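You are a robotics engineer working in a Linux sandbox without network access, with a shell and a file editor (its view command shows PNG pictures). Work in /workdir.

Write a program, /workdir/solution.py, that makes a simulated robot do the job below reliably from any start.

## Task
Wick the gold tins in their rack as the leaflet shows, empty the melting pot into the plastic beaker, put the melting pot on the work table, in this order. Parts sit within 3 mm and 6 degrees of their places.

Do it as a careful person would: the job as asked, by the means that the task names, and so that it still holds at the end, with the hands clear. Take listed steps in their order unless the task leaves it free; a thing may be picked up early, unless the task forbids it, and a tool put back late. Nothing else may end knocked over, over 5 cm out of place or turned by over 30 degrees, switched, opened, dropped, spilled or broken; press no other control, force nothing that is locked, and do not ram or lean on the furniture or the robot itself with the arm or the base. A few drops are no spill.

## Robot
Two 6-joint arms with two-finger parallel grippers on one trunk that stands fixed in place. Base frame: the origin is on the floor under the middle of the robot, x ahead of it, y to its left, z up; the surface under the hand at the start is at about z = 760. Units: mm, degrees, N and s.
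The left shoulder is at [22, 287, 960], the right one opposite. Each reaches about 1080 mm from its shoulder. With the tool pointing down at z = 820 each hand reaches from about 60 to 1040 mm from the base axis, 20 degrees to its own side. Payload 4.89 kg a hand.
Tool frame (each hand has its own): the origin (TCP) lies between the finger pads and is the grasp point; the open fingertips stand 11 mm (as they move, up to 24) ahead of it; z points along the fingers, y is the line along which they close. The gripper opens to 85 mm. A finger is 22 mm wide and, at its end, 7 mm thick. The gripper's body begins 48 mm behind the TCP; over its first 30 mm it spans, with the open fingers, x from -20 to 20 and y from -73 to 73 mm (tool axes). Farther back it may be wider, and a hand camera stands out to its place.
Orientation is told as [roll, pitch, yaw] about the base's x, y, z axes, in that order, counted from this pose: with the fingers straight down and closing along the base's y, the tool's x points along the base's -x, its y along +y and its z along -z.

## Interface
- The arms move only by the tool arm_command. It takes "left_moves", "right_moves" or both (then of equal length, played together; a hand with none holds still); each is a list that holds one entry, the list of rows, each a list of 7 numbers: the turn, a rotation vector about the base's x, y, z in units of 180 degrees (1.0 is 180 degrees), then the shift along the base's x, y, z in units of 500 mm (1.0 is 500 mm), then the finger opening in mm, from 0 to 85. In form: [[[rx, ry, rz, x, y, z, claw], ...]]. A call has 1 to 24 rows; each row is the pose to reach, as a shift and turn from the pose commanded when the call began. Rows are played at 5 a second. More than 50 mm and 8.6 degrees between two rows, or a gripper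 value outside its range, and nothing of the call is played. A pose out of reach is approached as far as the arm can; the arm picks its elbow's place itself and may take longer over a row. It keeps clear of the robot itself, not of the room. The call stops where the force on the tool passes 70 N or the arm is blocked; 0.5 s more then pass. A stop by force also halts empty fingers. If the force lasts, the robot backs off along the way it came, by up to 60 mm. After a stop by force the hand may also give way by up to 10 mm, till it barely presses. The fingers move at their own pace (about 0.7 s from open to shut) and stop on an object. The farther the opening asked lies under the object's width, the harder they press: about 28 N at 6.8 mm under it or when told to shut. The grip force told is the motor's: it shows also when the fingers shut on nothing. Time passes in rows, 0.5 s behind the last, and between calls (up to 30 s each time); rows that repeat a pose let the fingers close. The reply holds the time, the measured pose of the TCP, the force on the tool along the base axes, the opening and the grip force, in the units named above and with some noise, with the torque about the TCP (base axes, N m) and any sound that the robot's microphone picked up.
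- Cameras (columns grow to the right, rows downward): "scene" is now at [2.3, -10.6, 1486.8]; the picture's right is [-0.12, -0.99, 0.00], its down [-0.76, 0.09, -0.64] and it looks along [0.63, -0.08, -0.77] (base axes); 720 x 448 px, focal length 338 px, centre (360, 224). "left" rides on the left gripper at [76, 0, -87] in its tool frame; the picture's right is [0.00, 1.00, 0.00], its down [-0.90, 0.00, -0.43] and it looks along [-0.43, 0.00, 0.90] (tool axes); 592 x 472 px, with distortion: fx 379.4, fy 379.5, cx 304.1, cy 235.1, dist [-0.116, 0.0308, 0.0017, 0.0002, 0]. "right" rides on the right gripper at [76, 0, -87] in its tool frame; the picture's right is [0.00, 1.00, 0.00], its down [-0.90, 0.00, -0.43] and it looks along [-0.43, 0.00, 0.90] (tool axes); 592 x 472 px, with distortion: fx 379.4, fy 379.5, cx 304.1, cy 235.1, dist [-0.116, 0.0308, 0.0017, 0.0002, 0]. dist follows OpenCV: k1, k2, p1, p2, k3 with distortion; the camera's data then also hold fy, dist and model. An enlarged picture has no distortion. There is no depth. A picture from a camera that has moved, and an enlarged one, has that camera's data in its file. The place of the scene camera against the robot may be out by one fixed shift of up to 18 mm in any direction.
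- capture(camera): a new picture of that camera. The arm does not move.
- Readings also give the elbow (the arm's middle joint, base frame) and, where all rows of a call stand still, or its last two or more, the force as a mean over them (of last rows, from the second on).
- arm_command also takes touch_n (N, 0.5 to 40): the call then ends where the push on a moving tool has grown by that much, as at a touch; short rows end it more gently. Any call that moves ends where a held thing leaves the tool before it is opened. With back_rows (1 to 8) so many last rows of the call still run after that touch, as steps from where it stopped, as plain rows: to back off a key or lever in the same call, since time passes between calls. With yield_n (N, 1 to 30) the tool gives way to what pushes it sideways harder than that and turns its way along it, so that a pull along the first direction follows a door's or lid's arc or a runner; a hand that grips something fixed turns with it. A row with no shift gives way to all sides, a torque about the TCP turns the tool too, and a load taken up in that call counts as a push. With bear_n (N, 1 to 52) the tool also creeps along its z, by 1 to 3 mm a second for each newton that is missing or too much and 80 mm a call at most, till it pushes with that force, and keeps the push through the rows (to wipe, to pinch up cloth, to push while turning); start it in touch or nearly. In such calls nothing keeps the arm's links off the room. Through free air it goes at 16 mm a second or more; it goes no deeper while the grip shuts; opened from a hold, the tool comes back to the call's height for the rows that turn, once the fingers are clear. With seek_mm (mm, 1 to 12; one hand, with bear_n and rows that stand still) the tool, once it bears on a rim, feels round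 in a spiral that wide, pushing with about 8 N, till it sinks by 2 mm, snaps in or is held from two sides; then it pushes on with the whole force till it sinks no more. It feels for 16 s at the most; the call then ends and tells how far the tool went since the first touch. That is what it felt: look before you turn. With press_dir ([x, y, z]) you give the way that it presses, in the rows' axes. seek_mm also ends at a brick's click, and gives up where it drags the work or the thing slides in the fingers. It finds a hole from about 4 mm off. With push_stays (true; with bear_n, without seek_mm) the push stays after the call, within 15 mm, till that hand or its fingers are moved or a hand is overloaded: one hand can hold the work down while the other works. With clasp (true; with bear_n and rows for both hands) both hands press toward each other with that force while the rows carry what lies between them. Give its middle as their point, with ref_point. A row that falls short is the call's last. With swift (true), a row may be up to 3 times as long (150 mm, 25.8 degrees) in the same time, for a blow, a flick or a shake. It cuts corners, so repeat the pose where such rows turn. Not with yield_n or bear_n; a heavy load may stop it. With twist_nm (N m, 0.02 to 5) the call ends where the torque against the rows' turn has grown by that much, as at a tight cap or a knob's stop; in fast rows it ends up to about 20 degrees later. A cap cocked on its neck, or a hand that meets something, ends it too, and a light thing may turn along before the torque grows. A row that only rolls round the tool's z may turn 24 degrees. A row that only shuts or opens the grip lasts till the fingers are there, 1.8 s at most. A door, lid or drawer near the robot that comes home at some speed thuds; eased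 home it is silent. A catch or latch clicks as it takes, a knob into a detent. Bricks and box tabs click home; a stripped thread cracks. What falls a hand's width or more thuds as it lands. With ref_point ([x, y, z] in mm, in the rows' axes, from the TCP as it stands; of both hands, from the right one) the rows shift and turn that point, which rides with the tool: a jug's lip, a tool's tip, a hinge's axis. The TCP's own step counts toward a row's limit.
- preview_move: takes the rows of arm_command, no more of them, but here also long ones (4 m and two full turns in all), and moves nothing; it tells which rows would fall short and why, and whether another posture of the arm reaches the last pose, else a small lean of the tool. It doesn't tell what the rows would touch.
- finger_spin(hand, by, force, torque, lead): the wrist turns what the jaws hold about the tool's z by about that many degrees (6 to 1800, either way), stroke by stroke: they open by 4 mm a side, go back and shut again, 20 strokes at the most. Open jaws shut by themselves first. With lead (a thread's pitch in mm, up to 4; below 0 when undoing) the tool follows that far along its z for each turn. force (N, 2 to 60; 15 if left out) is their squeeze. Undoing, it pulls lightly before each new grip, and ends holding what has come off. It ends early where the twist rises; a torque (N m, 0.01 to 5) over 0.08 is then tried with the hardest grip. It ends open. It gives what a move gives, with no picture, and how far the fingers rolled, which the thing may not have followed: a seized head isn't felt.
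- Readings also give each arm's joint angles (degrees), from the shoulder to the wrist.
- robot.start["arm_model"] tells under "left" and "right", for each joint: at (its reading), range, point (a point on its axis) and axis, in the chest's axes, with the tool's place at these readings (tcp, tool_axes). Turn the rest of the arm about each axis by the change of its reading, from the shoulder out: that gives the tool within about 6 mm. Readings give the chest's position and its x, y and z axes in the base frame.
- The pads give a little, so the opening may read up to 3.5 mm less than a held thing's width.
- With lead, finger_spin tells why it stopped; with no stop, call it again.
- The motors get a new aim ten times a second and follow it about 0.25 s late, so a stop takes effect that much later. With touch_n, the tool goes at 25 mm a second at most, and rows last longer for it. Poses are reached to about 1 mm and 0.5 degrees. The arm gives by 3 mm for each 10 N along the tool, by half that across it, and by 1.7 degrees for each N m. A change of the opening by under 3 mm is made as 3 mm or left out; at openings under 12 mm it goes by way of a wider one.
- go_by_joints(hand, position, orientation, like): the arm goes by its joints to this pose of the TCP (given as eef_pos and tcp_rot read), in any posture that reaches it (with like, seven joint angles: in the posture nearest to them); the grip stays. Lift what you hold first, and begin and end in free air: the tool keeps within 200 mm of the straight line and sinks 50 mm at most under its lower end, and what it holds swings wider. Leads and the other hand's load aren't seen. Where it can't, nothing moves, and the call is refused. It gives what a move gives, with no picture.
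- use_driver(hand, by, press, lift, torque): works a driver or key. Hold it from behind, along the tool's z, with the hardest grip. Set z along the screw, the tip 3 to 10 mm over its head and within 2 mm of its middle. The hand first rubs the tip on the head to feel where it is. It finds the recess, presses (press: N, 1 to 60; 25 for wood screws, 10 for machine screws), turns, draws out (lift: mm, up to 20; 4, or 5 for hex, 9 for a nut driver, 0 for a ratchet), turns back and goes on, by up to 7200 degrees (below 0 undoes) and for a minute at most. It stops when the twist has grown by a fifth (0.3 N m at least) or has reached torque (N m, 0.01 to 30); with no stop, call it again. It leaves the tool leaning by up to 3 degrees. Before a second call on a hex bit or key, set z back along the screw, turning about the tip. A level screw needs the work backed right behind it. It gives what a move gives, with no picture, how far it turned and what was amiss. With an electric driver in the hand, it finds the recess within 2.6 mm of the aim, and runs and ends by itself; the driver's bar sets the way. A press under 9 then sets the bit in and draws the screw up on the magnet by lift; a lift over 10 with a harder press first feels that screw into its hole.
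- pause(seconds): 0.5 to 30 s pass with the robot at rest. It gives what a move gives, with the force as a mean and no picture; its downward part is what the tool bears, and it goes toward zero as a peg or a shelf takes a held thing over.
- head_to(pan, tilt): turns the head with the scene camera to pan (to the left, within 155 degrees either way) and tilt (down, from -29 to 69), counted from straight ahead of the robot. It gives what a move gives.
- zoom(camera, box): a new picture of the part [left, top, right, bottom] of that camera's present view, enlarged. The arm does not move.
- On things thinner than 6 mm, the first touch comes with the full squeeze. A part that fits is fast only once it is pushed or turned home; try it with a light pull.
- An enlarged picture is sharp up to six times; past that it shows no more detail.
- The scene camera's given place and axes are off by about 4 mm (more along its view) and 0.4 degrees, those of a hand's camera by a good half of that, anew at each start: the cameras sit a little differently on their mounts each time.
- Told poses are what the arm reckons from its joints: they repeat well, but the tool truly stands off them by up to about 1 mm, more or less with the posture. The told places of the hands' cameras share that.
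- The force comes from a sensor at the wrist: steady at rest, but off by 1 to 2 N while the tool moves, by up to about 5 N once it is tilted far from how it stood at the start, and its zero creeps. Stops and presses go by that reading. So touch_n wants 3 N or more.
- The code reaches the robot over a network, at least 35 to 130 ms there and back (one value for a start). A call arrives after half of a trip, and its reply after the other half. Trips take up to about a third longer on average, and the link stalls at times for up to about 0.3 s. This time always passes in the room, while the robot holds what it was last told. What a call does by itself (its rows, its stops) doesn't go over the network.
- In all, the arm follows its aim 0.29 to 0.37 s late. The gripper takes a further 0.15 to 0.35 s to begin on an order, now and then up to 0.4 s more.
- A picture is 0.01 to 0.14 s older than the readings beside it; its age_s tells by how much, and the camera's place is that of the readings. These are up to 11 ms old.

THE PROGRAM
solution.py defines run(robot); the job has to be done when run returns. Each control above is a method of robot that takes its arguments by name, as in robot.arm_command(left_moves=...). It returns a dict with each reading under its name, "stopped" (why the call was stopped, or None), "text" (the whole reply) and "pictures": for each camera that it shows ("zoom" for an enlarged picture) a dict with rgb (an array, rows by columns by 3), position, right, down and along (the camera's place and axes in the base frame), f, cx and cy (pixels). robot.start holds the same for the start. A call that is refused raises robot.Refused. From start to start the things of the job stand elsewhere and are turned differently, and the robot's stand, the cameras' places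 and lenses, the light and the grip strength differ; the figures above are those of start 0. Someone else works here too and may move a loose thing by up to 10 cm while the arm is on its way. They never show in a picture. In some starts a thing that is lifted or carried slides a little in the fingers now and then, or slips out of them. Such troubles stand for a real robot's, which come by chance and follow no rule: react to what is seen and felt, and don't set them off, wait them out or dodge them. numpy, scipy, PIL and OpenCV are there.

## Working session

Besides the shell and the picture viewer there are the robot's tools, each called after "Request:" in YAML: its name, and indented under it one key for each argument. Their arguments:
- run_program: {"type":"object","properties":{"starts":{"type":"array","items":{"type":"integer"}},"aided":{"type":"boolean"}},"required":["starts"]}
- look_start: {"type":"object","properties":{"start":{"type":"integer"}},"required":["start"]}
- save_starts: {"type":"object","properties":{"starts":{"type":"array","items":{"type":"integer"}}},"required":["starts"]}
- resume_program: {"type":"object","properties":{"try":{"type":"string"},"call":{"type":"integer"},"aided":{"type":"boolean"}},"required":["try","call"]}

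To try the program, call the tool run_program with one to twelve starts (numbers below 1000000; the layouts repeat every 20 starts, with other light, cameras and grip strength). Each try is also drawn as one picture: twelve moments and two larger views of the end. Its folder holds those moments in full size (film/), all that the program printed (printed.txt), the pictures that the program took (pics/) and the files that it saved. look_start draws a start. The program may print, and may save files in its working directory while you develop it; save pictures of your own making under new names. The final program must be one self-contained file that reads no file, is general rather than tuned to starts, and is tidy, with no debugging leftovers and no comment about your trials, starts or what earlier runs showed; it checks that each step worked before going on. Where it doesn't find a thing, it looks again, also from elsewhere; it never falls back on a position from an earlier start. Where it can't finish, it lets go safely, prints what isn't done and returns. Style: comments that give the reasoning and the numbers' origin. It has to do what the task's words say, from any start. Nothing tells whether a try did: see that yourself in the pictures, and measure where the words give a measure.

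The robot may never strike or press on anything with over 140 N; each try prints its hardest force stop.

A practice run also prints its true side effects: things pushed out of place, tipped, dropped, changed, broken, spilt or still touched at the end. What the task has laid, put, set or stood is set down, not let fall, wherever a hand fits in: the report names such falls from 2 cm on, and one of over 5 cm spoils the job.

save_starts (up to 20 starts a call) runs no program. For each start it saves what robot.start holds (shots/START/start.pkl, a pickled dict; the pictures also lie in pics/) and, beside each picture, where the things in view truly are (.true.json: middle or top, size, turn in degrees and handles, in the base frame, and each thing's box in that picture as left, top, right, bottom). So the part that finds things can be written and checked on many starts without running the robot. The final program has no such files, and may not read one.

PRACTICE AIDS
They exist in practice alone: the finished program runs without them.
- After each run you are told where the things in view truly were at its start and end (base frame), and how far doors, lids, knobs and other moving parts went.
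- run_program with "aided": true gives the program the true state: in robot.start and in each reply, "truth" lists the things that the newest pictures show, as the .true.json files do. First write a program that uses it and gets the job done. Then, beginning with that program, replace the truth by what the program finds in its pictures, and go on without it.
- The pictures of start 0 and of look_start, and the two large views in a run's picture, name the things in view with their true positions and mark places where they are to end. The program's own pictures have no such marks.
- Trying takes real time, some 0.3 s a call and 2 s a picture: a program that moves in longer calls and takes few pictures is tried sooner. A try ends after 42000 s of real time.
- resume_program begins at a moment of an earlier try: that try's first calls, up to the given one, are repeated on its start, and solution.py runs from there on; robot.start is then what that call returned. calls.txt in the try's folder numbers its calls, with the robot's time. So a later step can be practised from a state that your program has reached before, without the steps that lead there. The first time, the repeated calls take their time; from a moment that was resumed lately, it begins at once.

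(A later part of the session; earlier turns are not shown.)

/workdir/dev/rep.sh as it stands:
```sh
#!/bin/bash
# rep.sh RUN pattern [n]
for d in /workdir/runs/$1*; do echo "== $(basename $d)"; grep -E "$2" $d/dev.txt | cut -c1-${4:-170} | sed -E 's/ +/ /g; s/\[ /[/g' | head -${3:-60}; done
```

Request:
run_program:
  starts: [312,332,352]

```text
start 312: the program ran to its end; ended at 667 s after 414 calls; force stops 0; side effects: none; picture: runs/046_start312/film.png
truly, at the start (base frame, mm): wicking rack middle [421.0, -15.0, 790.0], turned -171.0 degrees; gold tealight tin middle [424.0, 224.0, 773.0], turned -78.0 degrees; gold tealight tin middle [440.0, 154.0, 773.0], turned -78.0 degrees; gold tealight tin middle [354.0, 208.0, 773.0], turned -78.0 degrees; gold tealight tin middle [369.0, 138.0, 773.0], turned -78.0 degrees; tabbed wick middle [262.0, -193.0, 780.0], turned 148.0 degrees; tabbed wick middle [295.0, -213.0, 784.0], turned -90.0 degrees; tabbed wick middle [258.0, -295.0, 780.0], turned 92.0 degrees; tabbed wick middle [438.0, -172.0, 780.0], turned -8.0 degrees; wick bar middle [355.0, -235.0, 779.0], turned -90.0 degrees; wick bar middle [405.0, -235.0, 779.0], turned -90.0 degrees; melting pot middle [684.0, 320.0, 864.0], turned -105.0 degrees; plastic beaker middle [585.0, 121.0, 810.0], turned 88.0 degrees; work table top [665.0, -323.0, 760.0], turned -90.0 degrees; fringed coaster middle [618.0, -234.0, 762.0], turned -90.0 degrees; wick board middle [350.0, -235.0, 767.0], turned -90.0 degrees
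truly, at the end (base frame, mm): wicking rack middle [421.0, -15.0, 790.0], turned -171.0 degrees; gold tealight tin middle [385.0, 10.0, 781.0], turned -76.0 degrees; gold tealight tin middle [396.0, -51.0, 781.0], turned -77.0 degrees; gold tealight tin middle [447.0, 21.0, 781.0], turned -106.0 degrees; gold tealight tin middle [456.0, -41.0, 781.0], turned -76.0 degrees; tabbed wick middle [456.0, -40.0, 793.0], turned 148.0 degrees; tabbed wick middle [395.0, -50.0, 793.0], turned 107.0 degrees; tabbed wick middle [447.0, 21.0, 793.0], turned -8.0 degrees; wick bar middle [426.0, -45.0, 800.0], turned 10.0 degrees; wick bar middle [416.0, 16.0, 800.0], turned 10.0 degrees; melting pot middle [502.0, -125.0, 792.0], turned -90.0 degrees; plastic beaker middle [584.0, 123.0, 810.0], turned 87.0 degrees; work table top [665.0, -323.0, 760.0], turned -90.0 degrees; wicking leaflet middle [416.0, -556.0, 893.0], turned -88.0 degrees; empty tealight tin middle [675.0, 506.0, 868.0], turned -93.0 degrees; empty tealight tin middle [649.0, 578.0, 870.0], turned -107.0 degrees
truly, parts that move: power strip switch turns from -12 (shut) to 12 (open) degrees: 12 at the start, 12 to 12 on the way, 12 at the end; heat dial turns from 0 (shut) to 180 (open) degrees: 0 at the start, 0 to 0 on the way, 0 at the end
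The tins are wicked, the wax is in the beaker and the melting pot stands on the table.

start 332: the program ran to its end; ended at 653 s after 377 calls; force stops 0; side effects: none; picture: runs/046_start332/film.png
truly, at the start (base frame, mm): wicking rack middle [421.0, -15.0, 790.0], turned -171.0 degrees; gold tealight tin middle [424.0, 224.0, 773.0], turned -78.0 degrees; gold tealight tin middle [440.0, 154.0, 773.0], turned -78.0 degrees; gold tealight tin middle [354.0, 208.0, 773.0], turned -78.0 degrees; gold tealight tin middle [369.0, 138.0, 773.0], turned -78.0 degrees; tabbed wick middle [262.0, -193.0, 780.0], turned 148.0 degrees; tabbed wick middle [438.0, -172.0, 780.0], turned -8.0 degrees; wick bar middle [355.0, -235.0, 779.0], turned -90.0 degrees; wick bar middle [405.0, -235.0, 779.0], turned -90.0 degrees; melting pot middle [684.0, 320.0, 864.0], turned -105.0 degrees; plastic beaker middle [585.0, 121.0, 810.0], turned 88.0 degrees; work table top [665.0, -323.0, 760.0], turned -90.0 degrees; empty tealight tin middle [701.0, 495.0, 872.0], turned -80.0 degrees; empty tealight tin middle [675.0, 506.0, 868.0], turned -93.0 degrees; empty tealight tin middle [663.0, 502.0, 847.0], turned -74.0 degrees; hot plate plug middle [592.0, 453.0, 790.0], turned -86.0 degrees
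truly, at the end (base frame, mm): wicking rack middle [421.0, -15.0, 790.0], turned -170.0 degrees; gold tealight tin middle [385.0, 11.0, 781.0], turned -77.0 degrees; gold tealight tin middle [396.0, -51.0, 781.0], turned -75.0 degrees; gold tealight tin middle [447.0, 21.0, 781.0], turned -105.0 degrees; gold tealight tin middle [457.0, -40.0, 781.0], turned -75.0 degrees; tabbed wick middle [457.0, -40.0, 793.0], turned 148.0 degrees; tabbed wick middle [395.0, -51.0, 793.0], turned 92.0 degrees; tabbed wick middle [447.0, 21.0, 793.0], turned -8.0 degrees; wick bar middle [426.0, -45.0, 800.0], turned 9.0 degrees; wick bar middle [415.0, 17.0, 800.0], turned 10.0 degrees; melting pot middle [503.0, -130.0, 792.0], turned -85.0 degrees; plastic beaker middle [584.0, 123.0, 810.0], turned 87.0 degrees; work table top [665.0, -323.0, 760.0], turned -90.0 degrees; wicking leaflet middle [416.0, -556.0, 893.0], turned -88.0 degrees; empty tealight tin middle [675.0, 506.0, 868.0], turned -93.0 degrees; empty tealight tin middle [649.0, 578.0, 870.0], turned -107.0 degrees
truly, parts that move: heat dial turns from 0 (shut) to 180 (open) degrees: 0 at the start, 0 to 0 on the way, 0 at the end; power strip switch turns from -12 (shut) to 12 (open) degrees: 12 at the start, 12 to 12 on the way, 12 at the end
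The tins are wicked, the wax is in the beaker and the melting pot stands on the table.

start 352: the program ran to its end; ended at 652 s after 376 calls; force stops 0; side effects: none; picture: runs/046_start352/film.png
truly, at the start (base frame, mm): wicking rack middle [421.0, -15.0, 790.0], turned -171.0 degrees; gold tealight tin middle [424.0, 224.0, 773.0], turned -78.0 degrees; gold tealight tin middle [440.0, 154.0, 773.0], turned -78.0 degrees; gold tealight tin middle [354.0, 208.0, 773.0], turned -78.0 degrees; gold tealight tin middle [369.0, 138.0, 773.0], turned -78.0 degrees; tabbed wick middle [438.0, -172.0, 780.0], turned -8.0 degrees; wick bar middle [355.0, -235.0, 779.0], turned -90.0 degrees; wick bar middle [405.0, -235.0, 779.0], turned -90.0 degrees; melting pot middle [684.0, 320.0, 864.0], turned -105.0 degrees; plastic beaker middle [585.0, 121.0, 810.0], turned 88.0 degrees; work table top [665.0, -322.0, 760.0], turned -90.0 degrees; fringed coaster middle [618.0, -234.0, 762.0], turned -90.0 degrees; paper tissue middle [581.0, -13.0, 767.0], its own corners [[585.0, 36.0, 766.0], [581.0, 36.0, 766.0], [581.0, 36.0, 767.0], [585.0, 36.0, 767.0]], 29% lying open; wicked tealight tin middle [667.0, -81.0, 770.0], turned 4.0 degrees; paper tissue middle [574.0, -2.0, 765.0], its own corners [[588.0, 46.0, 762.0], [584.0, 47.0, 762.0], [584.0, 46.0, 763.0], [588.0, 45.0, 764.0]], 28% lying open; tin board middle [397.0, 181.0, 764.0], turned -78.0 degrees
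truly, at the end (base frame, mm): wicking rack middle [421.0, -15.0, 790.0], turned -171.0 degrees; gold tealight tin middle [386.0, 10.0, 781.0], turned -77.0 degrees; gold tealight tin middle [395.0, -51.0, 781.0], turned -76.0 degrees; gold tealight tin middle [446.0, 21.0, 781.0], turned -106.0 degrees; gold tealight tin middle [457.0, -40.0, 781.0], turned -77.0 degrees; tabbed wick middle [457.0, -41.0, 793.0], turned 148.0 degrees; tabbed wick middle [395.0, -51.0, 793.0], turned 92.0 degrees; tabbed wick middle [446.0, 21.0, 793.0], turned -9.0 degrees; wick bar middle [426.0, -46.0, 800.0], turned 10.0 degrees; wick bar middle [416.0, 15.0, 800.0], turned 10.0 degrees; melting pot middle [501.0, -130.0, 792.0], turned -86.0 degrees; plastic beaker middle [584.0, 123.0, 810.0], turned 87.0 degrees; work table top [665.0, -322.0, 760.0], turned -90.0 degrees; wicking leaflet middle [416.0, -556.0, 893.0], turned -88.0 degrees; empty tealight tin middle [675.0, 506.0, 868.0], turned -93.0 degrees; empty tealight tin middle [649.0, 578.0, 870.0], turned -107.0 degrees
truly, parts that move: power strip switch turns from -12 (shut) to 12 (open) degrees: 12 at the start, 12 to 12 on the way, 12 at the end; heat dial turns from 0 (shut) to 180 (open) degrees: 0 at the start, 0 to 0 on the way, 0 at the end
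The tins are wicked, the wax is in the beaker and the melting pot stands on the table.
```

```bash
cd /workdir; dev/rep.sh 046 "(lost|doubt|STOP| aside|Stopped|short)" 14 200
```

```text
== 046_start312
 call 109 short False it fell short of its aim 1 [261.6 -409.6 1156. ] [249.01614171 -408.3241634 1155.55970581]
 call 143 short False it fell short of its aim 1 [266.3 -468.3 1166.1] [283.63183004 -427.40168014 1146.05870979]
 call 156 short True None 4 [283.5 -427.7 1146.9] [283.63183004 -427.40168014 1146.05870979]
== 046_start332
== 046_start352
```

View /workdir/runs/046_start312/film.png

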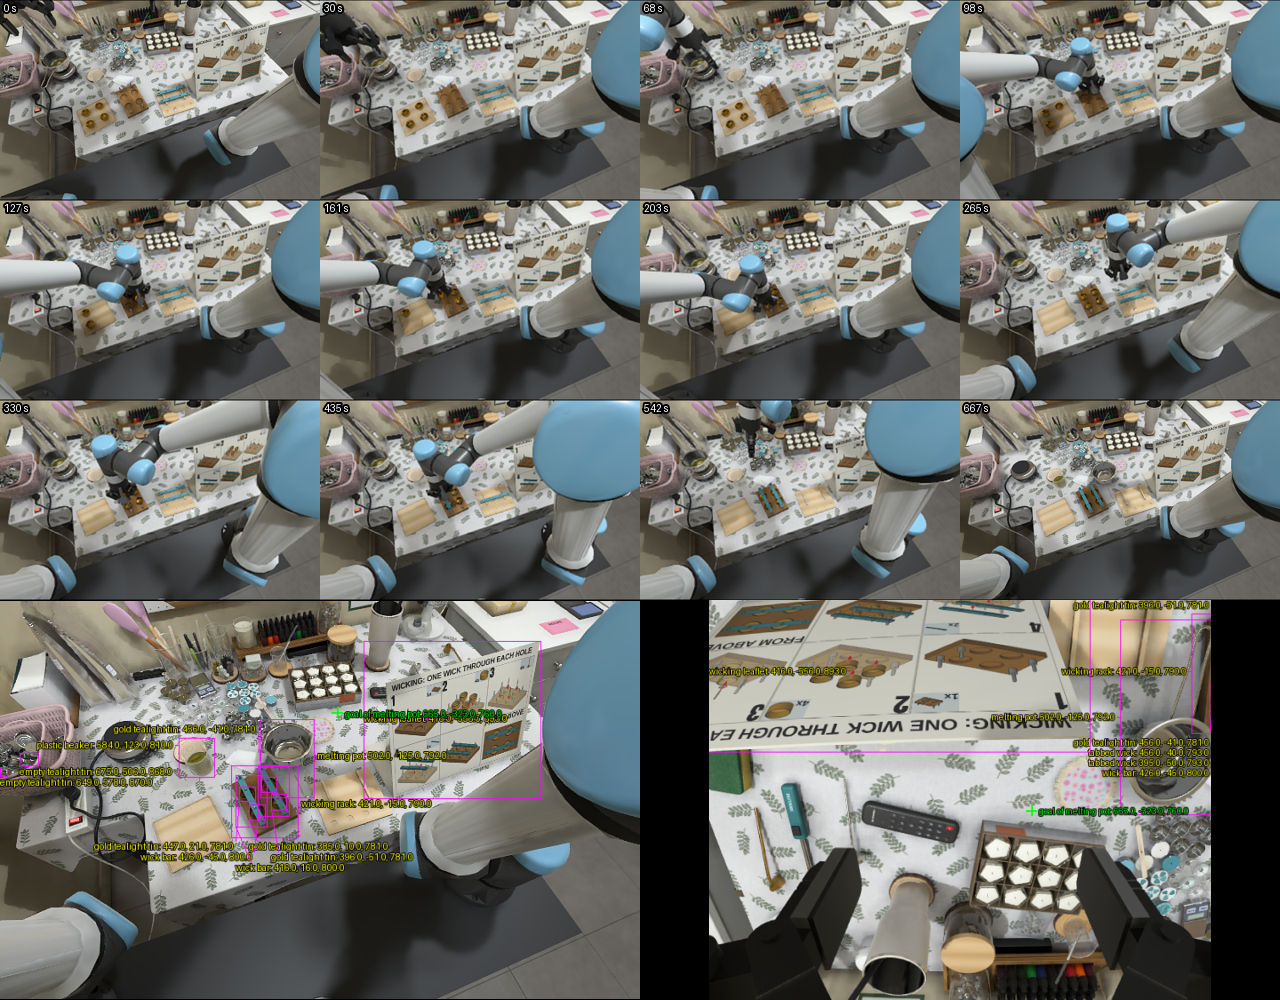

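```bash
cd /workdir; cp -r src dev/src_with_prints; cat src/b_vision.py
```

```text
# ---------------------------------------------------------------- picture tools

def finger_boxes(opening):
    """Boxes round the fingers and their links, as (low corner, high corner) in the tool's frame."""
    tip, gap = fingertip(opening), max(opening, 0) / 2
    boxes = [((-11, gap, tip - 38), (11, gap + 7, tip)),
             ((-11, gap + 5, tip - 42), (11, gap + 14, tip - 6)),
             ((-18, gap + 2, tip - 60), (18, gap + 34, tip - 39)),
             ((-20, max(gap - 12, 0), -92), (20, 74, tip - 60))]
    return [box for low, high in boxes
            for box in ((low, high), ((low[0], -high[1], low[2]), (high[0], -low[1], high[2])))]


def open_view(view):
    """1 where a picture shows the room, 0 at its border and where the hand's own fingers are."""
    if "open" not in view.cache:
        mask = np.zeros(view.rgb.shape[:2], np.float32)
        mask[3:-3, 3:-3] = 1
        if view.tcp is not None:
            for low, high in finger_boxes(view.opening):
                sides = [np.linspace(a - 0.7, b + 0.7, 4) for a, b in zip(low, high)]
                blank(mask, view, np.stack(np.meshgrid(*sides), -1).reshape(-1, 3) @ view.tool.T + view.tcp)
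        view.cache["open"] = mask
    return view.cache["open"]


def blank(mask, view, points):
    """Takes what a body with these corners hides out of a picture's mask."""
    cv2.fillConvexPoly(mask, cv2.convexHull(view.project(points).astype(np.int32)), 0)


def tones(view, blur):
    """Logarithms of the colours: their differences don't depend on the light's strength or cast."""
    blur = round(max(blur, 0.6), 1)
    if blur not in view.cache:
        view.cache[blur] = np.log(cv2.GaussianBlur(view.rgb.astype(np.float32), (0, 0), blur) + 20)
    return view.cache[blur]


def hues(view):
    """Per pixel log(red / green) and log(green / blue), counted from the white of the cloth."""
    if "hues" not in view.cache:
        logs = np.log(cv2.GaussianBlur(view.rgb.astype(np.float32), (0, 0), 0.8) + 6)
        ratios = logs[..., :2] - logs[..., 1:]
        pale = (logs[..., 1] > np.percentile(logs[..., 1], 50)) & (np.abs(ratios).max(-1) < 0.22)
        view.cache["hues"] = ratios - (np.median(ratios[pale], 0) if pale.mean() > 0.05 else 0)
    return view.cache["hues"]


def sample(image, pixels):
    pixels = np.asarray(pixels, np.float32)
    flat = pixels.reshape(-1, pixels.shape[-2], 2)
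    values = cv2.remap(image, flat[..., 0], flat[..., 1], cv2.INTER_LINEAR, borderMode=cv2.BORDER_REPLICATE)
    return values.reshape(pixels.shape[:-1] + image.shape[2:])


def pixels_per_mm(view, point):
    return view.f[0] / max(float(view.depth(point)), 40.0)


class Grid:
    """A level raster over the table: rows go with x, columns with y."""

    def __init__(self, middle, half, cell):
        self.middle, self.cell = np.array(middle[:2], float), cell
        counts = np.ceil(np.broadcast_to(half, 2) / cell)
        self.xy = np.stack(np.meshgrid(*[m + cell * np.arange(-n, n + 1) for m, n in zip(self.middle, counts)],
                                       indexing="ij"), -1)

    def pixels(self, view, z):
        return view.project(np.dstack([self.xy, np.full(self.xy.shape[:2], z)]))

    def stamp(self, points, weights):
        """A kernel that sums a map over these points, which are given from a thing's middle."""
        half = int(np.abs(points).max() / self.cell) + 2
        kernel = np.zeros((2 * half + 1, 2 * half + 1), np.float32)
        np.add.at(kernel, tuple(np.round(points / self.cell + half).astype(int).T), weights)
        return kernel


def summed(image, kernel):
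    return cv2.filter2D(image, -1, kernel, borderType=cv2.BORDER_CONSTANT)


def edge_field(image, seen, faint):
    """A picture's edges as (cos, sin) of twice their direction.

    Twice the direction makes light-to-dark and dark-to-light alike. All edges much stronger
    than faint count the same, so the cloth's bold print averages out along an outline.
    """
    dx, dy = (cv2.Sobel(image, cv2.CV_32F, *order, scale=1 / 8) for order in ((0, 1), (1, 0)))
    xx, yy, xy = (cv2.GaussianBlur((a * b).mean(-1), (0, 0), 0.7) for a, b in ((dx, dx), (dy, dy), (dx, dy)))
    weight = seen / (xx + yy + faint ** 2)
    return (xx - yy) * weight, 2 * xy * weight


def edge_map(view, grid, z, faint):
    """The edges as seen from above at height z, and what is in view."""
    pixels = grid.pixels(view, z)
    image = sample(tones(view, 0.45 * grid.cell * pixels_per_mm(view, np.r_[grid.middle, z])), pixels)
    seen = (sample(open_view(view), pixels) > 0.99).astype(np.float32)
    return *edge_field(image, seen, faint), seen


# An outline is an array of rows (x, y, z, three of its direction, half width). A half width
# of 0 is a plain edge; otherwise it is a wire or a thin wall with an edge on either side.

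def ring(x, y, z, radius, count, half_width=0.0):
    a = (np.arange(count) + 0.5) * 2 * np.pi / count
    return np.c_[x + radius * np.cos(a), y + radius * np.sin(a), 0 * a + z, -np.sin(a), np.cos(a), 0 * a, 0 * a + half_width]


def stroke(start, end, count, half_width=0.0):
    start, end = np.array(start, float), np.array(end, float)
    points = start + np.outer((np.arange(count) + 0.5) / count, end - start)
    return np.c_[points, np.tile(unit(end - start), (count, 1)), np.full(count, half_width)]


def oblong(x, y, z, spacing):
    corners = [np.array(c, float) for c in ((x, y, z), (-x, y, z), (-x, -y, z), (x, -y, z))]
    return np.vstack([stroke(a, b, int(np.linalg.norm(b - a) / spacing) + 2)
                      for a, b in zip(corners, corners[1:] + corners[:1])])


class Thing:
    """Where a thing is: the middle of its foot, and its axes."""

    def __init__(self, pos, axes=None, support=0.0):
        self.pos = np.array(pos, float)
        self.axes = np.eye(3) if axes is None else axes
        self.support = support  # the share of its outline that the pictures bear out

    @property
    def yaw(self):
        return heading(self.axes[:, 0])

    @property
    def tilt(self):
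        return float(np.degrees(np.arccos(np.clip(self.axes[2, 2], -1, 1))))

    def at(self, points):
        return np.asarray(points, float) @ self.axes.T + self.pos

    def seen_from(self, pos, axes):
        return Thing((self.pos - pos) @ axes, axes.T @ self.axes, self.support)

    def carried_by(self, pos, axes):
        return Thing(pos + axes @ self.pos, axes @ self.axes, self.support)


def outline_in(view, outline, thing):
    """An outline is given as it is, or as a function of the camera's place in the thing's frame."""
    return outline((view.eye - thing.pos) @ thing.axes) if callable(outline) else outline


def outline_scores(views, grid, outline, foot, yaws=(0,), faint=0.012):
    """For each yaw, a map of how well a level outline fits the edges with the thing's foot at that height."""
    levels = [(outline[outline[:, 2] == z], [edge_map(view, grid, foot + z, faint) for view in views])
              for z in np.unique(outline[:, 2])]
    levels = [(part, np.sum(maps, 0)) for part, maps in levels]
    scores = []
    for yaw in yaws:
        total = seen = 0
        for part, (cos, sin, visible) in levels:
            points = (part[:, :3] @ spin(yaw).T)[:, :2]
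            twice = 2 * (np.arctan2(part[:, 4], part[:, 3]) + np.radians(yaw + 90))
            total = total + summed(cos, grid.stamp(points, np.cos(twice))) + summed(sin, grid.stamp(points, np.sin(twice)))
            seen = seen + summed(visible, grid.stamp(points, np.ones(len(part))))
        scores.append(total / np.maximum(seen, 0.7 * len(outline) * len(views)))
    return np.array(scores)


def agreement(outline, thing, view, shifts, blur, faint):
    """How well a picture's edges run along an outline, with the thing at each of these small shifts.

    Unlike a fit's support, this is near 0 in clutter, whose edges run every way. blur is in mm.
    """
    key = round(blur * pixels_per_mm(view, thing.pos), 1), faint
    if key not in view.cache:
        view.cache[key] = np.dstack(edge_field(tones(view, key[0]), open_view(view), faint))
    rows = outline_in(view, outline, thing)
    pixels = view.project(thing.at(rows[:, :3]))
    twice = 2 * np.arctan2(*(view.project(thing.at(rows[:, :3] + rows[:, 3:6])) - pixels).T)
    edges = sample(view.cache[key], pixels + (view.project(thing.pos + shifts) - view.project(thing.pos))[:, None])
    return -(edges[..., 0] * np.cos(twice) + edges[..., 1] * np.sin(twice)).mean(1)


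def slide_to_edges(outline, thing, views, shifts, blur, faint):
    """The thing at the shift that agrees best with the pictures."""
    scores = np.mean([agreement(outline, thing, view, shifts, blur, faint) for view in views], 0)
    return Thing(thing.pos + shifts[scores.argmax()], thing.axes, float(scores.max()))


def tamed(misses, scale):
    """Misses far beyond the scale count little more than those near it."""
    return np.sign(misses) * scale * np.sqrt(np.log1p((misses / scale) ** 2))


def edges_near(view, points, directions, half_widths, reach, faint):
    """Looks across an outline, up to reach mm to either side, for the edge that runs along it.

    Returns the pixel found for each point, the direction across, and whether it was in view and found.
    """
    scale = pixels_per_mm(view, points.mean(0))
    pixels = view.project(points)
    along = unit(view.project(points + 0.1 * directions) - pixels)
    across = along[:, ::-1] * [1, -1]
    image = tones(view, min(0.15 * scale, 1.5))
    span = max(reach * scale, 2.0)
    offsets = np.linspace(-span, span, 2 * int(min(span * 2, 40)) + 1)
    half = max(1.0, 0.2 * scale)
    length = max(1.5, 0.7 * scale)

    def contrast(shift):
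        middle = pixels[:, None] + across[:, None] * (offsets + shift[:, None])[..., None]
        change = sum(sample(image, middle + (k * length * along + half * across)[:, None])
                     - sample(image, middle + (k * length * along - half * across)[:, None]) for k in (-1, 0, 1)) / 3
        return np.sqrt((change ** 2).mean(-1))

    widths = half_widths * view.f[0] / np.maximum(view.depth(points), 40)
    strength = np.sqrt(contrast(-widths) * contrast(widths)) if widths.any() else contrast(widths)
    liking = np.sqrt(strength) * (1 - 0.4 * (offsets / span) ** 2)  # of two edges, rather the nearer
    liking[:, 1:-1] *= (strength[:, 1:-1] >= strength[:, :-2]) & (strength[:, 1:-1] >= strength[:, 2:])
    best = liking[:, 1:-1].argmax(1) + 1
    before, peak, after = (strength[np.arange(len(best)), best + k] for k in (-1, 0, 1))
    offset = offsets[best] + np.clip((before - after) / (2 * (before - 2 * peak + after) - 1e-9), -1, 1) * (offsets[1] - offsets[0])
    visible = sample(open_view(view), pixels[None])[0] > 0.99
    found = visible & (peak > faint) & (peak >= before) & (peak >= after)
    return pixels + across * offset[:, None], across, visible, found


def fit(outline, guess, views, leeway, reaches=(3, 1.5, 0.8), faint=0.03):
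    """Moves a thing until its outline lies on the pictures' edges.

    leeway says how far the guess may be out: mm along x, y, z and degrees about them; 0 holds that value.
    """
    leeway = np.array(leeway, float)
    free = leeway > 0

    def moved(values):
        change = np.zeros(6)
        change[free] = values
        return Thing(guess.pos + change[:3], Rotation.from_rotvec(np.radians(change[3:])).as_matrix() @ guess.axes)

    values = np.zeros(free.sum())
    for reach in reaches:
        thing, marks, in_view = moved(values), [], 0
        for view in views:
            rows = outline_in(view, outline, thing)
            edge, across, visible, found = edges_near(view, thing.at(rows[:, :3]), rows[:, 3:6] @ thing.axes.T,
                                                      rows[:, 6], reach, faint)
            in_view += max(visible.sum(), 0.25 * len(rows))
            scale = pixels_per_mm(view, thing.pos)
            marks.append((view, rows[found, :3], edge[found], across[found] / (0.6 + 0.1 * scale)))

        def misses(values):
            thing = moved(values)
            gaps = [((view.project(thing.at(points)) - edge) * across).sum(1) for view, points, edge, across in marks]
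            return np.r_[tamed(np.concatenate(gaps), max(0.7, reach / 2)), values / leeway[free]]

        result = least_squares(misses, values, max_nfev=12)
        values = result.x
    thing = moved(values)
    thing.support = float((np.abs(result.fun[:-len(values)]) < tamed(1.3, max(0.7, reach / 2))).sum() / in_view)
    return thing


# ---------------------------------------------------------------- matched points

def features(view):
    if "features" not in view.cache:
        points, marks = cv2.SIFT_create(2500, contrastThreshold=0.025).detectAndCompute(
            cv2.cvtColor(view.rgb, cv2.COLOR_RGB2GRAY), open_view(view).astype(np.uint8))
        # OpenCV's SIFT tells its places a quarter of a pixel too far right and down.
        view.cache["features"] = np.array([p.pt for p in points]).reshape(-1, 2) - 0.25, marks
    return view.cache["features"]


def matches(views):
    """For each pair of pictures: their numbers and the pixels that look alike."""
    pairs = []
    for i, j in itertools.combinations(range(len(views)), 2):
        (first, marks_first), (second, marks_second) = features(views[i]), features(views[j])
        if min(len(first), len(second)) > 10:
            alike = cv2.BFMatcher(crossCheck=True).match(marks_first, marks_second)
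            pairs.append((i, j, first[[m.queryIdx for m in alike]], second[[m.trainIdx for m in alike]]))
    return pairs


def crossings(views):
    """The points in space where the rays of matched pixels meet."""
    points = [np.zeros((0, 3))]
    for i, j, first, second in matches(views):
        a, b, between = views[i].rays(first), views[j].rays(second), views[j].eye - views[i].eye
        normal = np.cross(a, b)
        square = (normal ** 2).sum(1) + 1e-12
        s, t = (np.cross(between, b) * normal).sum(1) / square, (np.cross(between, a) * normal).sum(1) / square
        good = (np.abs(normal @ between) < 0.004 * s * np.sqrt(square)) & (square > 0.01) & (np.minimum(s, t) > 100)
        points.append(views[i].eye + (a * s[:, None])[good])
    return np.vstack(points)


def calibrate(views, table):
    """How a hand's camera truly sits: the error that makes the cloth's print agree in all pictures.

    Returns that error and the table's height as this arm reckons it, or None with too few matches.
    """
    pairs = []
    for i, j, first, second in matches(views):
        near = np.flatnonzero(apart(views[i].on_level(first, table), views[j].on_level(second, table)) < 9)
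        if len(near) >= 8:
            near = near[::max(1, len(near) // 60)]
            pairs.append((i, j, views[i].rays(first[near]) @ views[i].axes, views[j].rays(second[near]) @ views[j].axes))
    if sum(len(pair[2]) for pair in pairs) < 100:
        return None
    # The mount's told spread, the table's, and for each picture the arm's own small error.
    spread = np.r_[[2.5] * 3, [0.25] * 3, 1.5, np.tile([0.3] * 3 + [0.03] * 3, len(views))]

    def misses(values, scale):
        errors = values * spread
        fixed = [view.corrected(errors[:6] + errors[7 + 6 * k:13 + 6 * k]) for k, view in enumerate(views)]
        gaps = []
        for i, j, first, second in pairs:
            rays = first @ fixed[i].axes.T
            points = fixed[i].eye + rays * ((table + errors[6] - fixed[i].eye[2]) / rays[:, 2:])
            gaps.append((unit(points - fixed[j].eye) @ fixed[j].axes - second)[:, :2].ravel() * fixed[j].f[0])
        return np.r_[2 * tamed(np.concatenate(gaps), scale), values]

    values = np.zeros(len(spread))
    for scale in (2.0, 0.5):
        values = least_squares(misses, values, args=(scale,), max_nfev=12).x
    errors = values * spread
    return errors[:6], table + errors[6]
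```

```bash
cd /workdir; cat src/c_things.py
```

```text
# ---------------------------------------------------------------- the things of the job
# Sizes in mm, measured in enlarged pictures; heights count from a thing's foot.

RACK_TOP, POCKET_FLOOR, PIN_SHOULDER, PIN_TOP = 20.0, 12.0, 36.0, 61.0
POCKETS = np.array([(x, y, POCKET_FLOOR) for y in (-31, 31) for x in (-31, 31)])
PINS = np.array([(x, y, 0.0) for y in (-31, 31) for x in (-72, 72)])
TIN_RADIUS, TIN_HEIGHT = 19.0, 19.0
WICK_HEIGHT, WICK_RADIUS, TAB_RADIUS, WICK_FLOOR = 40.0, 1.2, 7.5, POCKET_FLOOR + 1.5
BAR_HEIGHT, BAR_HOLES, RAIL_TOP = 8.0, (-72, -31, 31, 72), 15.0
BOARD_FLOOR, BOARD_TOP = 4.0, 8.0
TABLE = 760.0  # the task's figure; each arm's own reckoning comes with its camera's calibration

RACK_EDGE = oblong(86, 58, RACK_TOP, 5)
RACK_OUTLINE = np.vstack([RACK_EDGE] + [ring(x, y, RACK_TOP, 20, 28) for x, y, _ in POCKETS])
SHOULDERS = np.vstack([ring(x, y, PIN_SHOULDER, 6.5, 16) for x, y, _ in PINS])
TIN_RIM = ring(0, 0, TIN_HEIGHT - 0.45, TIN_RADIUS, 80, 0.55)
TAB_OUTLINE = ring(0, 0, 1.2, 7.27, 40)
BAR_OUTLINE = np.vstack([oblong(82, 8, BAR_HEIGHT, 4)] + [ring(x, 0, BAR_HEIGHT, 3.6, 12) for x in BAR_HOLES])


def tint(view, red, blue):
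    """1 where log(red / green) and log(green / blue) lie in these ranges."""
    if (red, blue) not in view.cache:
        view.cache[red, blue] = cv2.inRange(hues(view), (red[0], blue[0]), (red[1], blue[1])).astype(np.float32) / 255
    return view.cache[red, blue]


def brown(view):
    return tint(view, (0.24, 0.65), (0.45, 1.0))


def gold(view):
    return tint(view, (0.0, 0.75), (0.95, 9))


def teal(view):
    return tint(view, (-1.3, -0.3), (-0.3, 0.15))


def colour_map(views, grid, z, colour):
    """The share of the pictures that show this colour at each place of the raster."""
    total = seen = 0
    for view in views:
        pixels = grid.pixels(view, z)
        visible = sample(open_view(view), pixels)
        total, seen = total + visible * sample(colour(view), pixels), seen + visible
    return (total / np.maximum(seen, len(views) / 2)).astype(np.float32)


def patch(grid, half_x, half_y, yaw):
    """A kernel that averages a map over an oblong."""
    xs, ys = (np.arange(-half, half + 0.1, grid.cell / 2) for half in (half_x, half_y))
    points = np.stack(np.meshgrid(xs, ys), -1).reshape(-1, 2) @ spin(yaw)[:2, :2].T
    return grid.stamp(points, np.full(len(points), 1 / len(points)))


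def best_places(grid, scores, yaws, foot, gap, count):
    """The best places in a stack of score maps, one map for each yaw. Each place found rules out
    those within gap mm along and across it."""
    best, found = scores.max(0), []
    for _ in range(count):
        at = np.unravel_index(np.argmax(best), best.shape)
        found.append(Thing(np.r_[grid.xy[at], foot], spin(yaws[int(np.argmax(scores[:, at[0], at[1]]))]), float(best[at])))
        best[np.linalg.norm((grid.xy - grid.xy[at]) @ found[-1].axes[:2, :2] / gap, axis=-1) < 1] = -np.inf
    return found


def spot_rack_edges(views, middle, half, table):
    """For a hand's camera, in which the wood's sheen can wash out its colour."""
    grid, yaws = Grid(middle, np.add(half, 100), 2.0), np.arange(0, 180, 2)
    return best_places(grid, outline_scores(views, grid, RACK_OUTLINE, table, yaws), yaws, table, 20, 1)[0]


def spot_rack(views, middle, half, table):
    """For the scene camera, whose place is too uncertain for the edges alone."""
    grid, yaws = Grid(middle, np.add(half, 100), 3.0), np.arange(0, 180, 4)
    wood = colour_map(views, grid, table + RACK_TOP, brown)
    scores = np.array([2 * summed(wood, patch(grid, 84, 56, yaw)) - 2 * summed(wood, patch(grid, 106, 78, yaw)) for yaw in yaws])
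    return best_places(grid, scores + outline_scores(views, grid, RACK_OUTLINE, table, yaws), yaws, table, 120, 1)[0]


def spot_bars(views, middle, half, foot):
    grid, yaws = Grid(middle, np.add(half, 90), 2.0), np.arange(0, 180, 3)
    paint = colour_map(views, grid, foot + BAR_HEIGHT, teal)
    # Teal along the bar and none beside it.
    scores = np.array([2 * summed(paint, patch(grid, 80, 7, yaw)) - 2.5 * summed(paint, patch(grid, 84, 24, yaw)) for yaw in yaws])
    return best_places(grid, scores, yaws, foot, (150, 14), 3)


def spot_tins(views, middle, half, foot):
    grid = Grid(middle, np.add(half, 30), 1.25)
    shine = colour_map(views, grid, foot + TIN_HEIGHT / 2, gold)
    shine = 1.5 * summed(shine, patch(grid, 15, 15, 0)) - summed(shine, patch(grid, 32, 32, 0))
    # Highlights eat into the gold, so the rim has to tell the exact place.
    rims = outline_scores(views, grid, ring(0, 0, TIN_HEIGHT, TIN_RADIUS, 90), foot, faint=0.03)
    return best_places(grid, np.clip(shine, 0, 0.5) * (1 + 2 * rims), [0], foot, 34, 6)


def rod_map(view, scale):
    """Per pixel, from 0 to 1: how much it looks like part of an upright wick, which differs from what lies on both
    its sides and stays the same along its length."""
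    coarse = np.stack(np.meshgrid(*[np.linspace(0, n - 1, 24) for n in view.size]), -1).reshape(-1, 2)
    points = view.eye + 300 * view.rays(coarse)
    along = cv2.resize(unit(view.project(points + UP) - view.project(points)).reshape(24, 24, 2), tuple(view.size.tolist()))
    across = along[..., ::-1] * [1, -1]
    pixels = np.stack(np.meshgrid(*[np.arange(n) for n in view.size]), -1)
    image = tones(view, 0.5 * scale)

    def change(way, mm):
        return np.sqrt(((sample(image, pixels + way * (mm * scale)) - image) ** 2).mean(-1))

    beside = np.minimum(change(across, 2.6), change(across, -2.6))
    lengthwise = (change(along, 2.6) + change(along, -2.6)) / 2
    return (beside / (beside + lengthwise + 0.03)).astype(np.float32)


def spot_wicks(views, middle, half, foot):
    grid = Grid(middle, half, 1.0)
    total = seen = 0
    for view in views:
        rods = rod_map(view, pixels_per_mm(view, np.r_[grid.middle, foot + 20]))
        for z in np.arange(8, WICK_HEIGHT - 2, 4):
            pixels = grid.pixels(view, foot + z)
            visible = sample(open_view(view), pixels)
            total, seen = total + visible * (sample(rods, pixels) - 0.2), seen + visible / 8
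    rods = total / 8 / np.maximum(seen, 0.75 * len(views))
    tabs = outline_scores(views, grid, TAB_OUTLINE, foot)[0]
    return best_places(grid, (rods + 0.5 * cv2.dilate(tabs, np.ones((3, 3))))[None], [0], foot, 14, 8)


def facing(rows, eye):
    """For each row of a ring round the z axis: is it on the camera's side of the wall's two outlines?"""
    return ((eye[:2] - rows[:, :2]) * rows[:, :2]).sum(1) > 0


def flanks(eye, low, high, count):
    """The two outlines of a round wall; low and high are its (radius, z) at both ends."""
    towards, spread = heading(eye), np.degrees(np.arccos(min(high[0] / max(np.hypot(*eye[:2]), 1e-6), 1)))
    return np.vstack([stroke(*[spin(towards + side * spread) @ [radius, 0, z] for radius, z in (low, high)], count)
                      for side in (-1, 1)])


def tin_outline(eye):
    base = ring(0, 0, 1, TIN_RADIUS, 80)
    return np.vstack([TIN_RIM[facing(TIN_RIM, eye) | (eye[2] > TIN_HEIGHT)], base[facing(base, eye) | (eye[2] < 0)],
                      flanks(eye, (TIN_RADIUS, 2), (TIN_RADIUS, TIN_HEIGHT - 4), 5)])


def right_way_round(tin, views):
    """A tin's outline is much the same either way round, but only its base looks even: its tones stray from a
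    plain gradient by about 0.01, those of its open end by 0.1 or more."""
    disc = np.vstack([ring(0, 0, 0, radius, 3 * radius)[:, :3] for radius in (3, 7, 11, 15)])
    gradient, votes = disc + UP, 0.0
    for view in views:
        facing_top = unit((view.eye - tin.pos) @ tin.axes)[2]
        pixels = view.project(tin.at(disc + TIN_HEIGHT * UP * (facing_top > 0)))[None]
        if abs(facing_top) > 0.35 and sample(open_view(view), pixels).min() > 0.99:
            tone = sample(tones(view, pixels_per_mm(view, tin.pos)), pixels)[0, :, 1]
            uneven = np.std(tone - gradient @ np.linalg.lstsq(gradient, tone, rcond=None)[0])
            votes += facing_top * np.clip(np.log(uneven / 0.04 + 1e-6), -1, 1)
    return tin if votes >= 0 else Thing(tin.at(TIN_HEIGHT * UP), tin.axes * [1, -1, -1], tin.support)


def held_tin_outline(eye):
    """Only the near and far arcs: the jaws press the sides in, which would make the tin seem farther off."""
    rows = tin_outline(eye)
    return rows[np.abs(rows[:, :3] @ unit(np.cross(UP, eye))) < 11]


def held_tab_outline(eye):
    """In the air, what stands out of the tab's near side is its lower edge."""
    rows = ring(0, 0, 1.2, TAB_RADIUS - 0.1, 40)
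    rows[facing(rows, eye), 2] = 0
    return rows


def wick_outline(eye, lowest=8.0):
    tip = ring(0, 0, WICK_HEIGHT, 0.8, 16)
    return np.vstack([TAB_OUTLINE, tip[~facing(tip, eye)], stroke((0, 0, lowest), (0, 0, WICK_HEIGHT - 1), 20, WICK_RADIUS)])


def threaded_wick_outline(eye):
    """Of the rod, only what stands out over the bar."""
    return wick_outline(eye, PIN_SHOULDER + BAR_HEIGHT - WICK_FLOOR)


# A part that has been dropped may lie in any way. These searches give poses to start a fit from.

def colour_space(views, middle, half, table, cell, colour):
    """The share of the pictures that show a colour, for each point of a raster up to 66 mm over the table."""
    grid, levels = Grid(middle, half, cell), table + np.arange(1, 66, cell)
    shares = np.array([colour_map(views, grid, z, colour) for z in levels])
    return np.array([np.dstack([grid.xy, np.full(grid.xy.shape[:2], z)]) for z in levels]), shares


def pointing(middle, axis, height):
    """A round part of this height with its middle at a place, and its top along an axis."""
    axes = Rotation.align_vectors([axis], [UP])[0].as_matrix()
    return Thing(middle - axes[:, 2] * height / 2, axes)


def fallen_tins(views, middle, half, table):
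    """Highlights eat into the gold, so the edges are tried up to 14 mm from each gold lump, at every tilt."""
    points, shares = colour_space(views, middle, half, table, 3.0, gold)
    fullness = ndimage.gaussian_filter(shares ** 3, 2.7, mode="constant")
    peaks = (fullness == ndimage.maximum_filter(fullness, 7)) & (fullness > 0.15)
    shifts = np.array(list(itertools.product(np.arange(-12, 13, 2), repeat=3))) - 2 * UP
    axes = [spin(way) @ turn([0, 1, 0], tilt) @ UP for tilt in (0, 10, 20, 32, 45, 60, 75, 90)
            for way in np.linspace(0, 360, int(30 * np.sin(np.radians(tilt))) + 1, endpoint=False)]
    guesses = []
    for lump in points[peaks][np.argsort(-fullness[peaks])][:3]:
        poses = [slide_to_edges(lambda eye: tin_outline(eye)[::3], pointing(lump, axis, TIN_HEIGHT), views, shifts, 0.6, 0.02)
                 for axis in axes]
        guesses += sorted(poses, key=lambda tin: -tin.support)[:8]
    return guesses


def fallen_bars(views, middle, half, table):
    points, shares = colour_space(views, middle, half + 80, table, 2.0, teal)
    labels, count = ndimage.label(shares > 0.85)
    guesses = []
    for label in np.argsort(-np.bincount(labels.ravel())[1:])[:2] + 1:
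        blob = points[labels == label]
        along = np.linalg.svd(blob - blob.mean(0), full_matrices=False)[2][0]
        axes = spin(heading(along)) @ turn([0, 1, 0], -np.degrees(np.arcsin(along[2])))
        reach = (blob - blob.mean(0)) @ along  # either end may be hidden
        guesses += [Thing(blob.mean(0) + shift * along + z * axes[:, 2], axes)
                    for shift in (reach.min() + 82, reach.max() - 82) for z in (-8, -4, 0)]
    return guesses


def cream_rods(view, scale):
    """Per pixel, from 0 to 1: how much it looks like part of a wick that lies in any direction. That is cream,
    even along its length and, unlike the stems in the cloth's print, hardly darker than what is beside it."""
    light = np.log(cv2.GaussianBlur(view.rgb[..., 1].astype(np.float32), (0, 0), 0.8) + 6)
    image = np.dstack([light - np.percentile(light, 80), 4 * hues(view)])
    pixels = np.dstack(np.meshgrid(*[np.arange(n, dtype=np.float32) for n in view.size]))
    best = 0
    for way in range(0, 180, 6):
        along, across = (spin(way)[:2, :2].T * scale).astype(np.float32)
        steps = np.array([sample(image, pixels + mm * along) for mm in np.arange(-7.5, 7.6, 2.5, dtype=np.float32)])
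        middle, uneven = steps.mean(0), np.linalg.norm(steps.std(0), axis=-1)
        left, right = (middle - sample(middle, pixels + mm * across) for mm in (-2.6, 2.6))
        ridge = np.sqrt(np.maximum((left * right).sum(-1), 0)) * (np.maximum(left, right)[..., 0] > -0.15)
        cream = cv2.inRange(middle, (-0.5, -0.06, 0.14), (1, 0.28, 0.62)) / 255
        best = np.maximum(best, cream * ridge / (ridge + 4 * uneven + 0.05))
    return (best * open_view(view)).astype(np.float32)


def fallen_wicks(views, middle, half, table):
    """A rod in one picture gives a plane; the rays to its ends in another picture meet that plane on the wick."""
    maps, rods, found = [], [], []
    for view in views:
        scale = pixels_per_mm(view, np.r_[middle[:2], table + 20])
        maps.append(cream_rods(view, scale))
        labels, count = ndimage.label(maps[-1] > 0.42, np.ones((3, 3)))
        for label in np.argsort(-np.bincount(labels.ravel(), maps[-1].ravel() ** 3)[1:])[:12] + 1:
            pixels = np.argwhere(labels == label)[:, ::-1]
            along = np.linalg.svd(pixels - pixels.mean(0), full_matrices=False)[2][0]
            reach = (pixels - pixels.mean(0)) @ along
            if np.ptp(reach) > 6 * scale:
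                rods.append((view, view.rays(pixels.mean(0) + np.outer([reach.min(), reach.max()], along))))
    for (first, rays), (second, other_rays) in itertools.permutations(rods, 2):
        normal = np.cross(*other_rays)
        ends = first.eye + rays * ((second.eye - first.eye) @ normal / (rays @ normal + 1e-12))[:, None]
        if (np.abs(ends - np.r_[middle[:2], table + 33]) < (half, half, 35)).all() and np.linalg.norm(ends[1] - ends[0]) < 40:
            found.append(pointing(ends.mean(0), unit(ends[1] - ends[0]), 0))
            line = found[-1].at(np.outer(np.arange(-10, 11), UP))
            likes = sorted(sample(rod, view.project(line)[None]).mean() for view, rod in zip(views, maps))
            found[-1].support = likes[-2] + 0.3 * np.mean(likes)
    # The cream part begins 6 mm over the tab, at either end.
    return [pointing(rod.pos + shift * axis, axis, WICK_HEIGHT) for rod in distinct(found, 15)[:5] if rod.support > 0.4
            for axis in (rod.axes[:, 2], -rod.axes[:, 2]) for shift in (-11, -7, -3, 1, 5)]


def rim_edge(radius):
    """An edge of the pot's rim, which swells by 6 mm at the spouts on both sides."""
    circle = ring(0, 0, 0, 1, 120)[:, :3]
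    points = circle * (radius + 6 * np.exp(-(circle[:, :1] / 0.2) ** 2))
    return np.c_[points, unit(np.roll(points, -1, 0) - np.roll(points, 1, 0)), np.zeros(len(points))]


# The beaker and the pot are told by the middle of their rims; the pot's x points away from its handle.
BEAKER_HEIGHT, BEAKER_RADIUS = 90.0, 35.0
POT_DEPTH, POT_RADIUS, POT_LIP, POT_FOOT, HOT_PLATE = 63.0, 69.0, 62.0, 42.0, 72.0
HANDLE_END, HANDLE_LEVEL = 192.0, -3.5
BEAKER_SHOWS = 0.42  # in an enlarged picture the true one agrees by about 0.7, other things by under 0.3
BEAKER_LEANS = [np.eye(3)] + [turn(spin(way)[:, 0], 12) for way in range(0, 360, 45)]  # on a coaster's edge
POT_RIM = np.vstack([rim_edge(POT_RADIUS), [row for row in rim_edge(59.5) if not -6 < row[0] < 32]])  # glare hides the rest
HANDLE = np.vstack([stroke((-a, side * wide, HANDLE_LEVEL), (-b, side * narrow, HANDLE_LEVEL), 16, 1.5)
                    for side in (-1, 1) for a, b, wide, narrow in ((77, 145, 15.4, 11), (145, 178, 11, 11))])
POT_OUTLINE = np.vstack([POT_RIM, HANDLE])


def beaker_outline(eye):
    foot = ring(0, 0, 2 - BEAKER_HEIGHT, 33.3, 60)
    return np.vstack([ring(0, 0, 0, BEAKER_RADIUS, 90, 0.8), foot[facing(foot, eye)],
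                      flanks(eye, (32.8, 6 - BEAKER_HEIGHT), (33.6, -12), 24)])


def spot_beaker(views, middle, half, table):
    """It may stand on the table, on a coaster 11 mm thick, or aslant on both. Its rim is faint, so many
    likely rims are tried with the whole outline."""
    grid, rims = Grid(middle, np.add(half, 40), 1.2), []
    for rim in table + BEAKER_HEIGHT + np.array([0, 5, 11]):
        scores = outline_scores(views, grid, ring(0, 0, 0, BEAKER_RADIUS, 180), rim, faint=0.006)
        rims += best_places(grid, scores, [0], rim, 12, 25)
    shifts = np.array(list(itertools.product((-3, -1.5, 0, 1.5, 3), repeat=3)))
    return distinct([slide_to_edges(beaker_outline, Thing(rim.pos, axes), views, shifts, 0.3, 0.004)
                     for rim in rims for axes in BEAKER_LEANS], 30)


def beaker_shows(beaker, view):
    return float(agreement(beaker_outline, beaker, view, np.zeros((1, 3)), 0.3, 0.004)[0])


def fit_beaker(guess, views):
    """Its support is how well it shows in the worst of the pictures."""
    fits = [fit(beaker_outline, Thing(guess.pos, axes), views, (4, 4, 4, 6, 6, 0), (5, 2.5, 1.2), 0.015)
            for axes in BEAKER_LEANS]
    for beaker in fits:
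        beaker.support = min(beaker_shows(beaker, view) for view in views)
    return max(fits, key=lambda beaker: beaker.support)


def spot_pot(views, middle, half, rim):
    grid, yaws = Grid(middle, np.add(half, 70), 2.0), np.arange(-90, 91, 1.5)
    bowls = best_places(grid, outline_scores(views, grid, POT_RIM, rim, (0, 90)), (0, 0), rim, 50, 3)
    found = []
    for bowl in bowls:
        near = Grid(bowl.pos, HANDLE_END + 10, 1.5)
        scores = outline_scores(views, near, POT_OUTLINE, rim, yaws)
        found += best_places(near, np.where(apart(near.xy, bowl.pos) < 8, scores, -1), yaws, rim, 50, 1)
    return distinct(found, 50)


def fit_pot(guess, views, leeway):
    """Slides the outline about first, or one edge of the rim could be taken for the other, 9 mm off."""
    shifts = np.array(list(itertools.product(np.arange(-15, 16, 1.5), np.arange(-15, 16, 1.5), [0])))
    return fit(POT_OUTLINE, slide_to_edges(POT_OUTLINE, guess, views, shifts, 0.8, 0.03), views, leeway, (3, 2, 1.2))


def find_leaflet(views, table):
    """The leaflet's easel, from the points of its print, which lie on a plane that leans back by 30 degrees.

    It is told by the left end of its front foot, with x to its back.
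    """
    points = crossings(views) - table * UP
    points = points[(points[:, 2] > 30) & (points[:, 2] < 275)]
    best = np.zeros((0, 3)), 0
    for yaw in np.arange(-45, 45, 0.5):
        feet = points @ spin(yaw) - np.outer(points[:, 2], [np.tan(np.radians(30)), 0, 0])
        alike = np.abs(feet[:, :1] - feet[:, 0]) < 2.5
        if len(feet) and alike.sum(1).max() > len(best[0]):
            best = feet[alike[alike.sum(1).argmax()]], yaw
    feet, yaw = best
    if len(feet) < 60:
        return None
    # The print ends 15 mm inside the edge; the last few points may be strays.
    return Thing(spin(yaw) @ [np.median(feet[:, 0]), np.sort(feet[:, 1])[-4] + 18, table], spin(yaw))


def bare_cloth(views, grid, table):
    """For each place of the raster, how far it is to the nearest thing that isn't cloth.

    The cloth is smooth and white but for its green sprigs, so a warm colour or a sharp edge away from
    any green is something else. Most views have to agree, as the arm's shadow has edges too.
    """
    def disc(mm):
        return cv2.getStructuringElement(cv2.MORPH_ELLIPSE, (int(mm / grid.cell) | 1,) * 2)

    foreign = seen = sprigs = 0
    for view in views:
        pixels = grid.pixels(view, table)
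        image = sample(tones(view, 0.5 * grid.cell * pixels_per_mm(view, np.r_[grid.middle, table])), pixels)
        visible = cv2.erode(sample(open_view(view), pixels), disc(16)) > 0.99
        red, green, blue = cv2.split(cv2.morphologyEx(image, cv2.MORPH_CLOSE, disc(24)) - image)  # darker than around
        leaf = ((green > 0.15) & (red > green + 0.015) & (blue > green + 0.04)).astype(np.uint8)
        leaf = cv2.morphologyEx(leaf, cv2.MORPH_OPEN, np.ones((2, 2), np.uint8))
        edge = (np.hypot(*np.gradient(image.mean(-1), grid.cell)) > 0.012) & (cv2.dilate(leaf, disc(30)) == 0)
        warmth = cv2.blur(sample(hues(view), pixels)[..., 0], (3, 3))
        odd = edge | (warmth > 0.1) & (green < 0.15) | (warmth < -0.3)
        foreign, seen, sprigs = foreign + (odd & visible), seen + visible, sprigs + leaf * visible
    taken = cv2.blur(((foreign > 0.6 * seen) | (seen == 0)).astype(np.float32), (5, 5)) > 0.3
    labels = ndimage.label(taken)[0]
    taken &= np.bincount(labels.ravel())[labels] * grid.cell ** 2 > 80  # smaller specks are the sprigs' stems
    room = cv2.distanceTransform(np.pad(~taken, 1).astype(np.uint8), cv2.DIST_L2, 5)[1:-1, 1:-1] * grid.cell
    return room * cv2.dilate((sprigs > 0).astype(np.uint8), disc(110))  # white without sprigs may be paper


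def distinct(things, gap):
    """The best first, without those that lie within gap mm of a better one."""
    kept = []
    for thing in sorted(things, key=lambda thing: -thing.support):
        if all(apart(thing.pos, other.pos) > gap for other in kept):
            kept.append(thing)
    return kept
```

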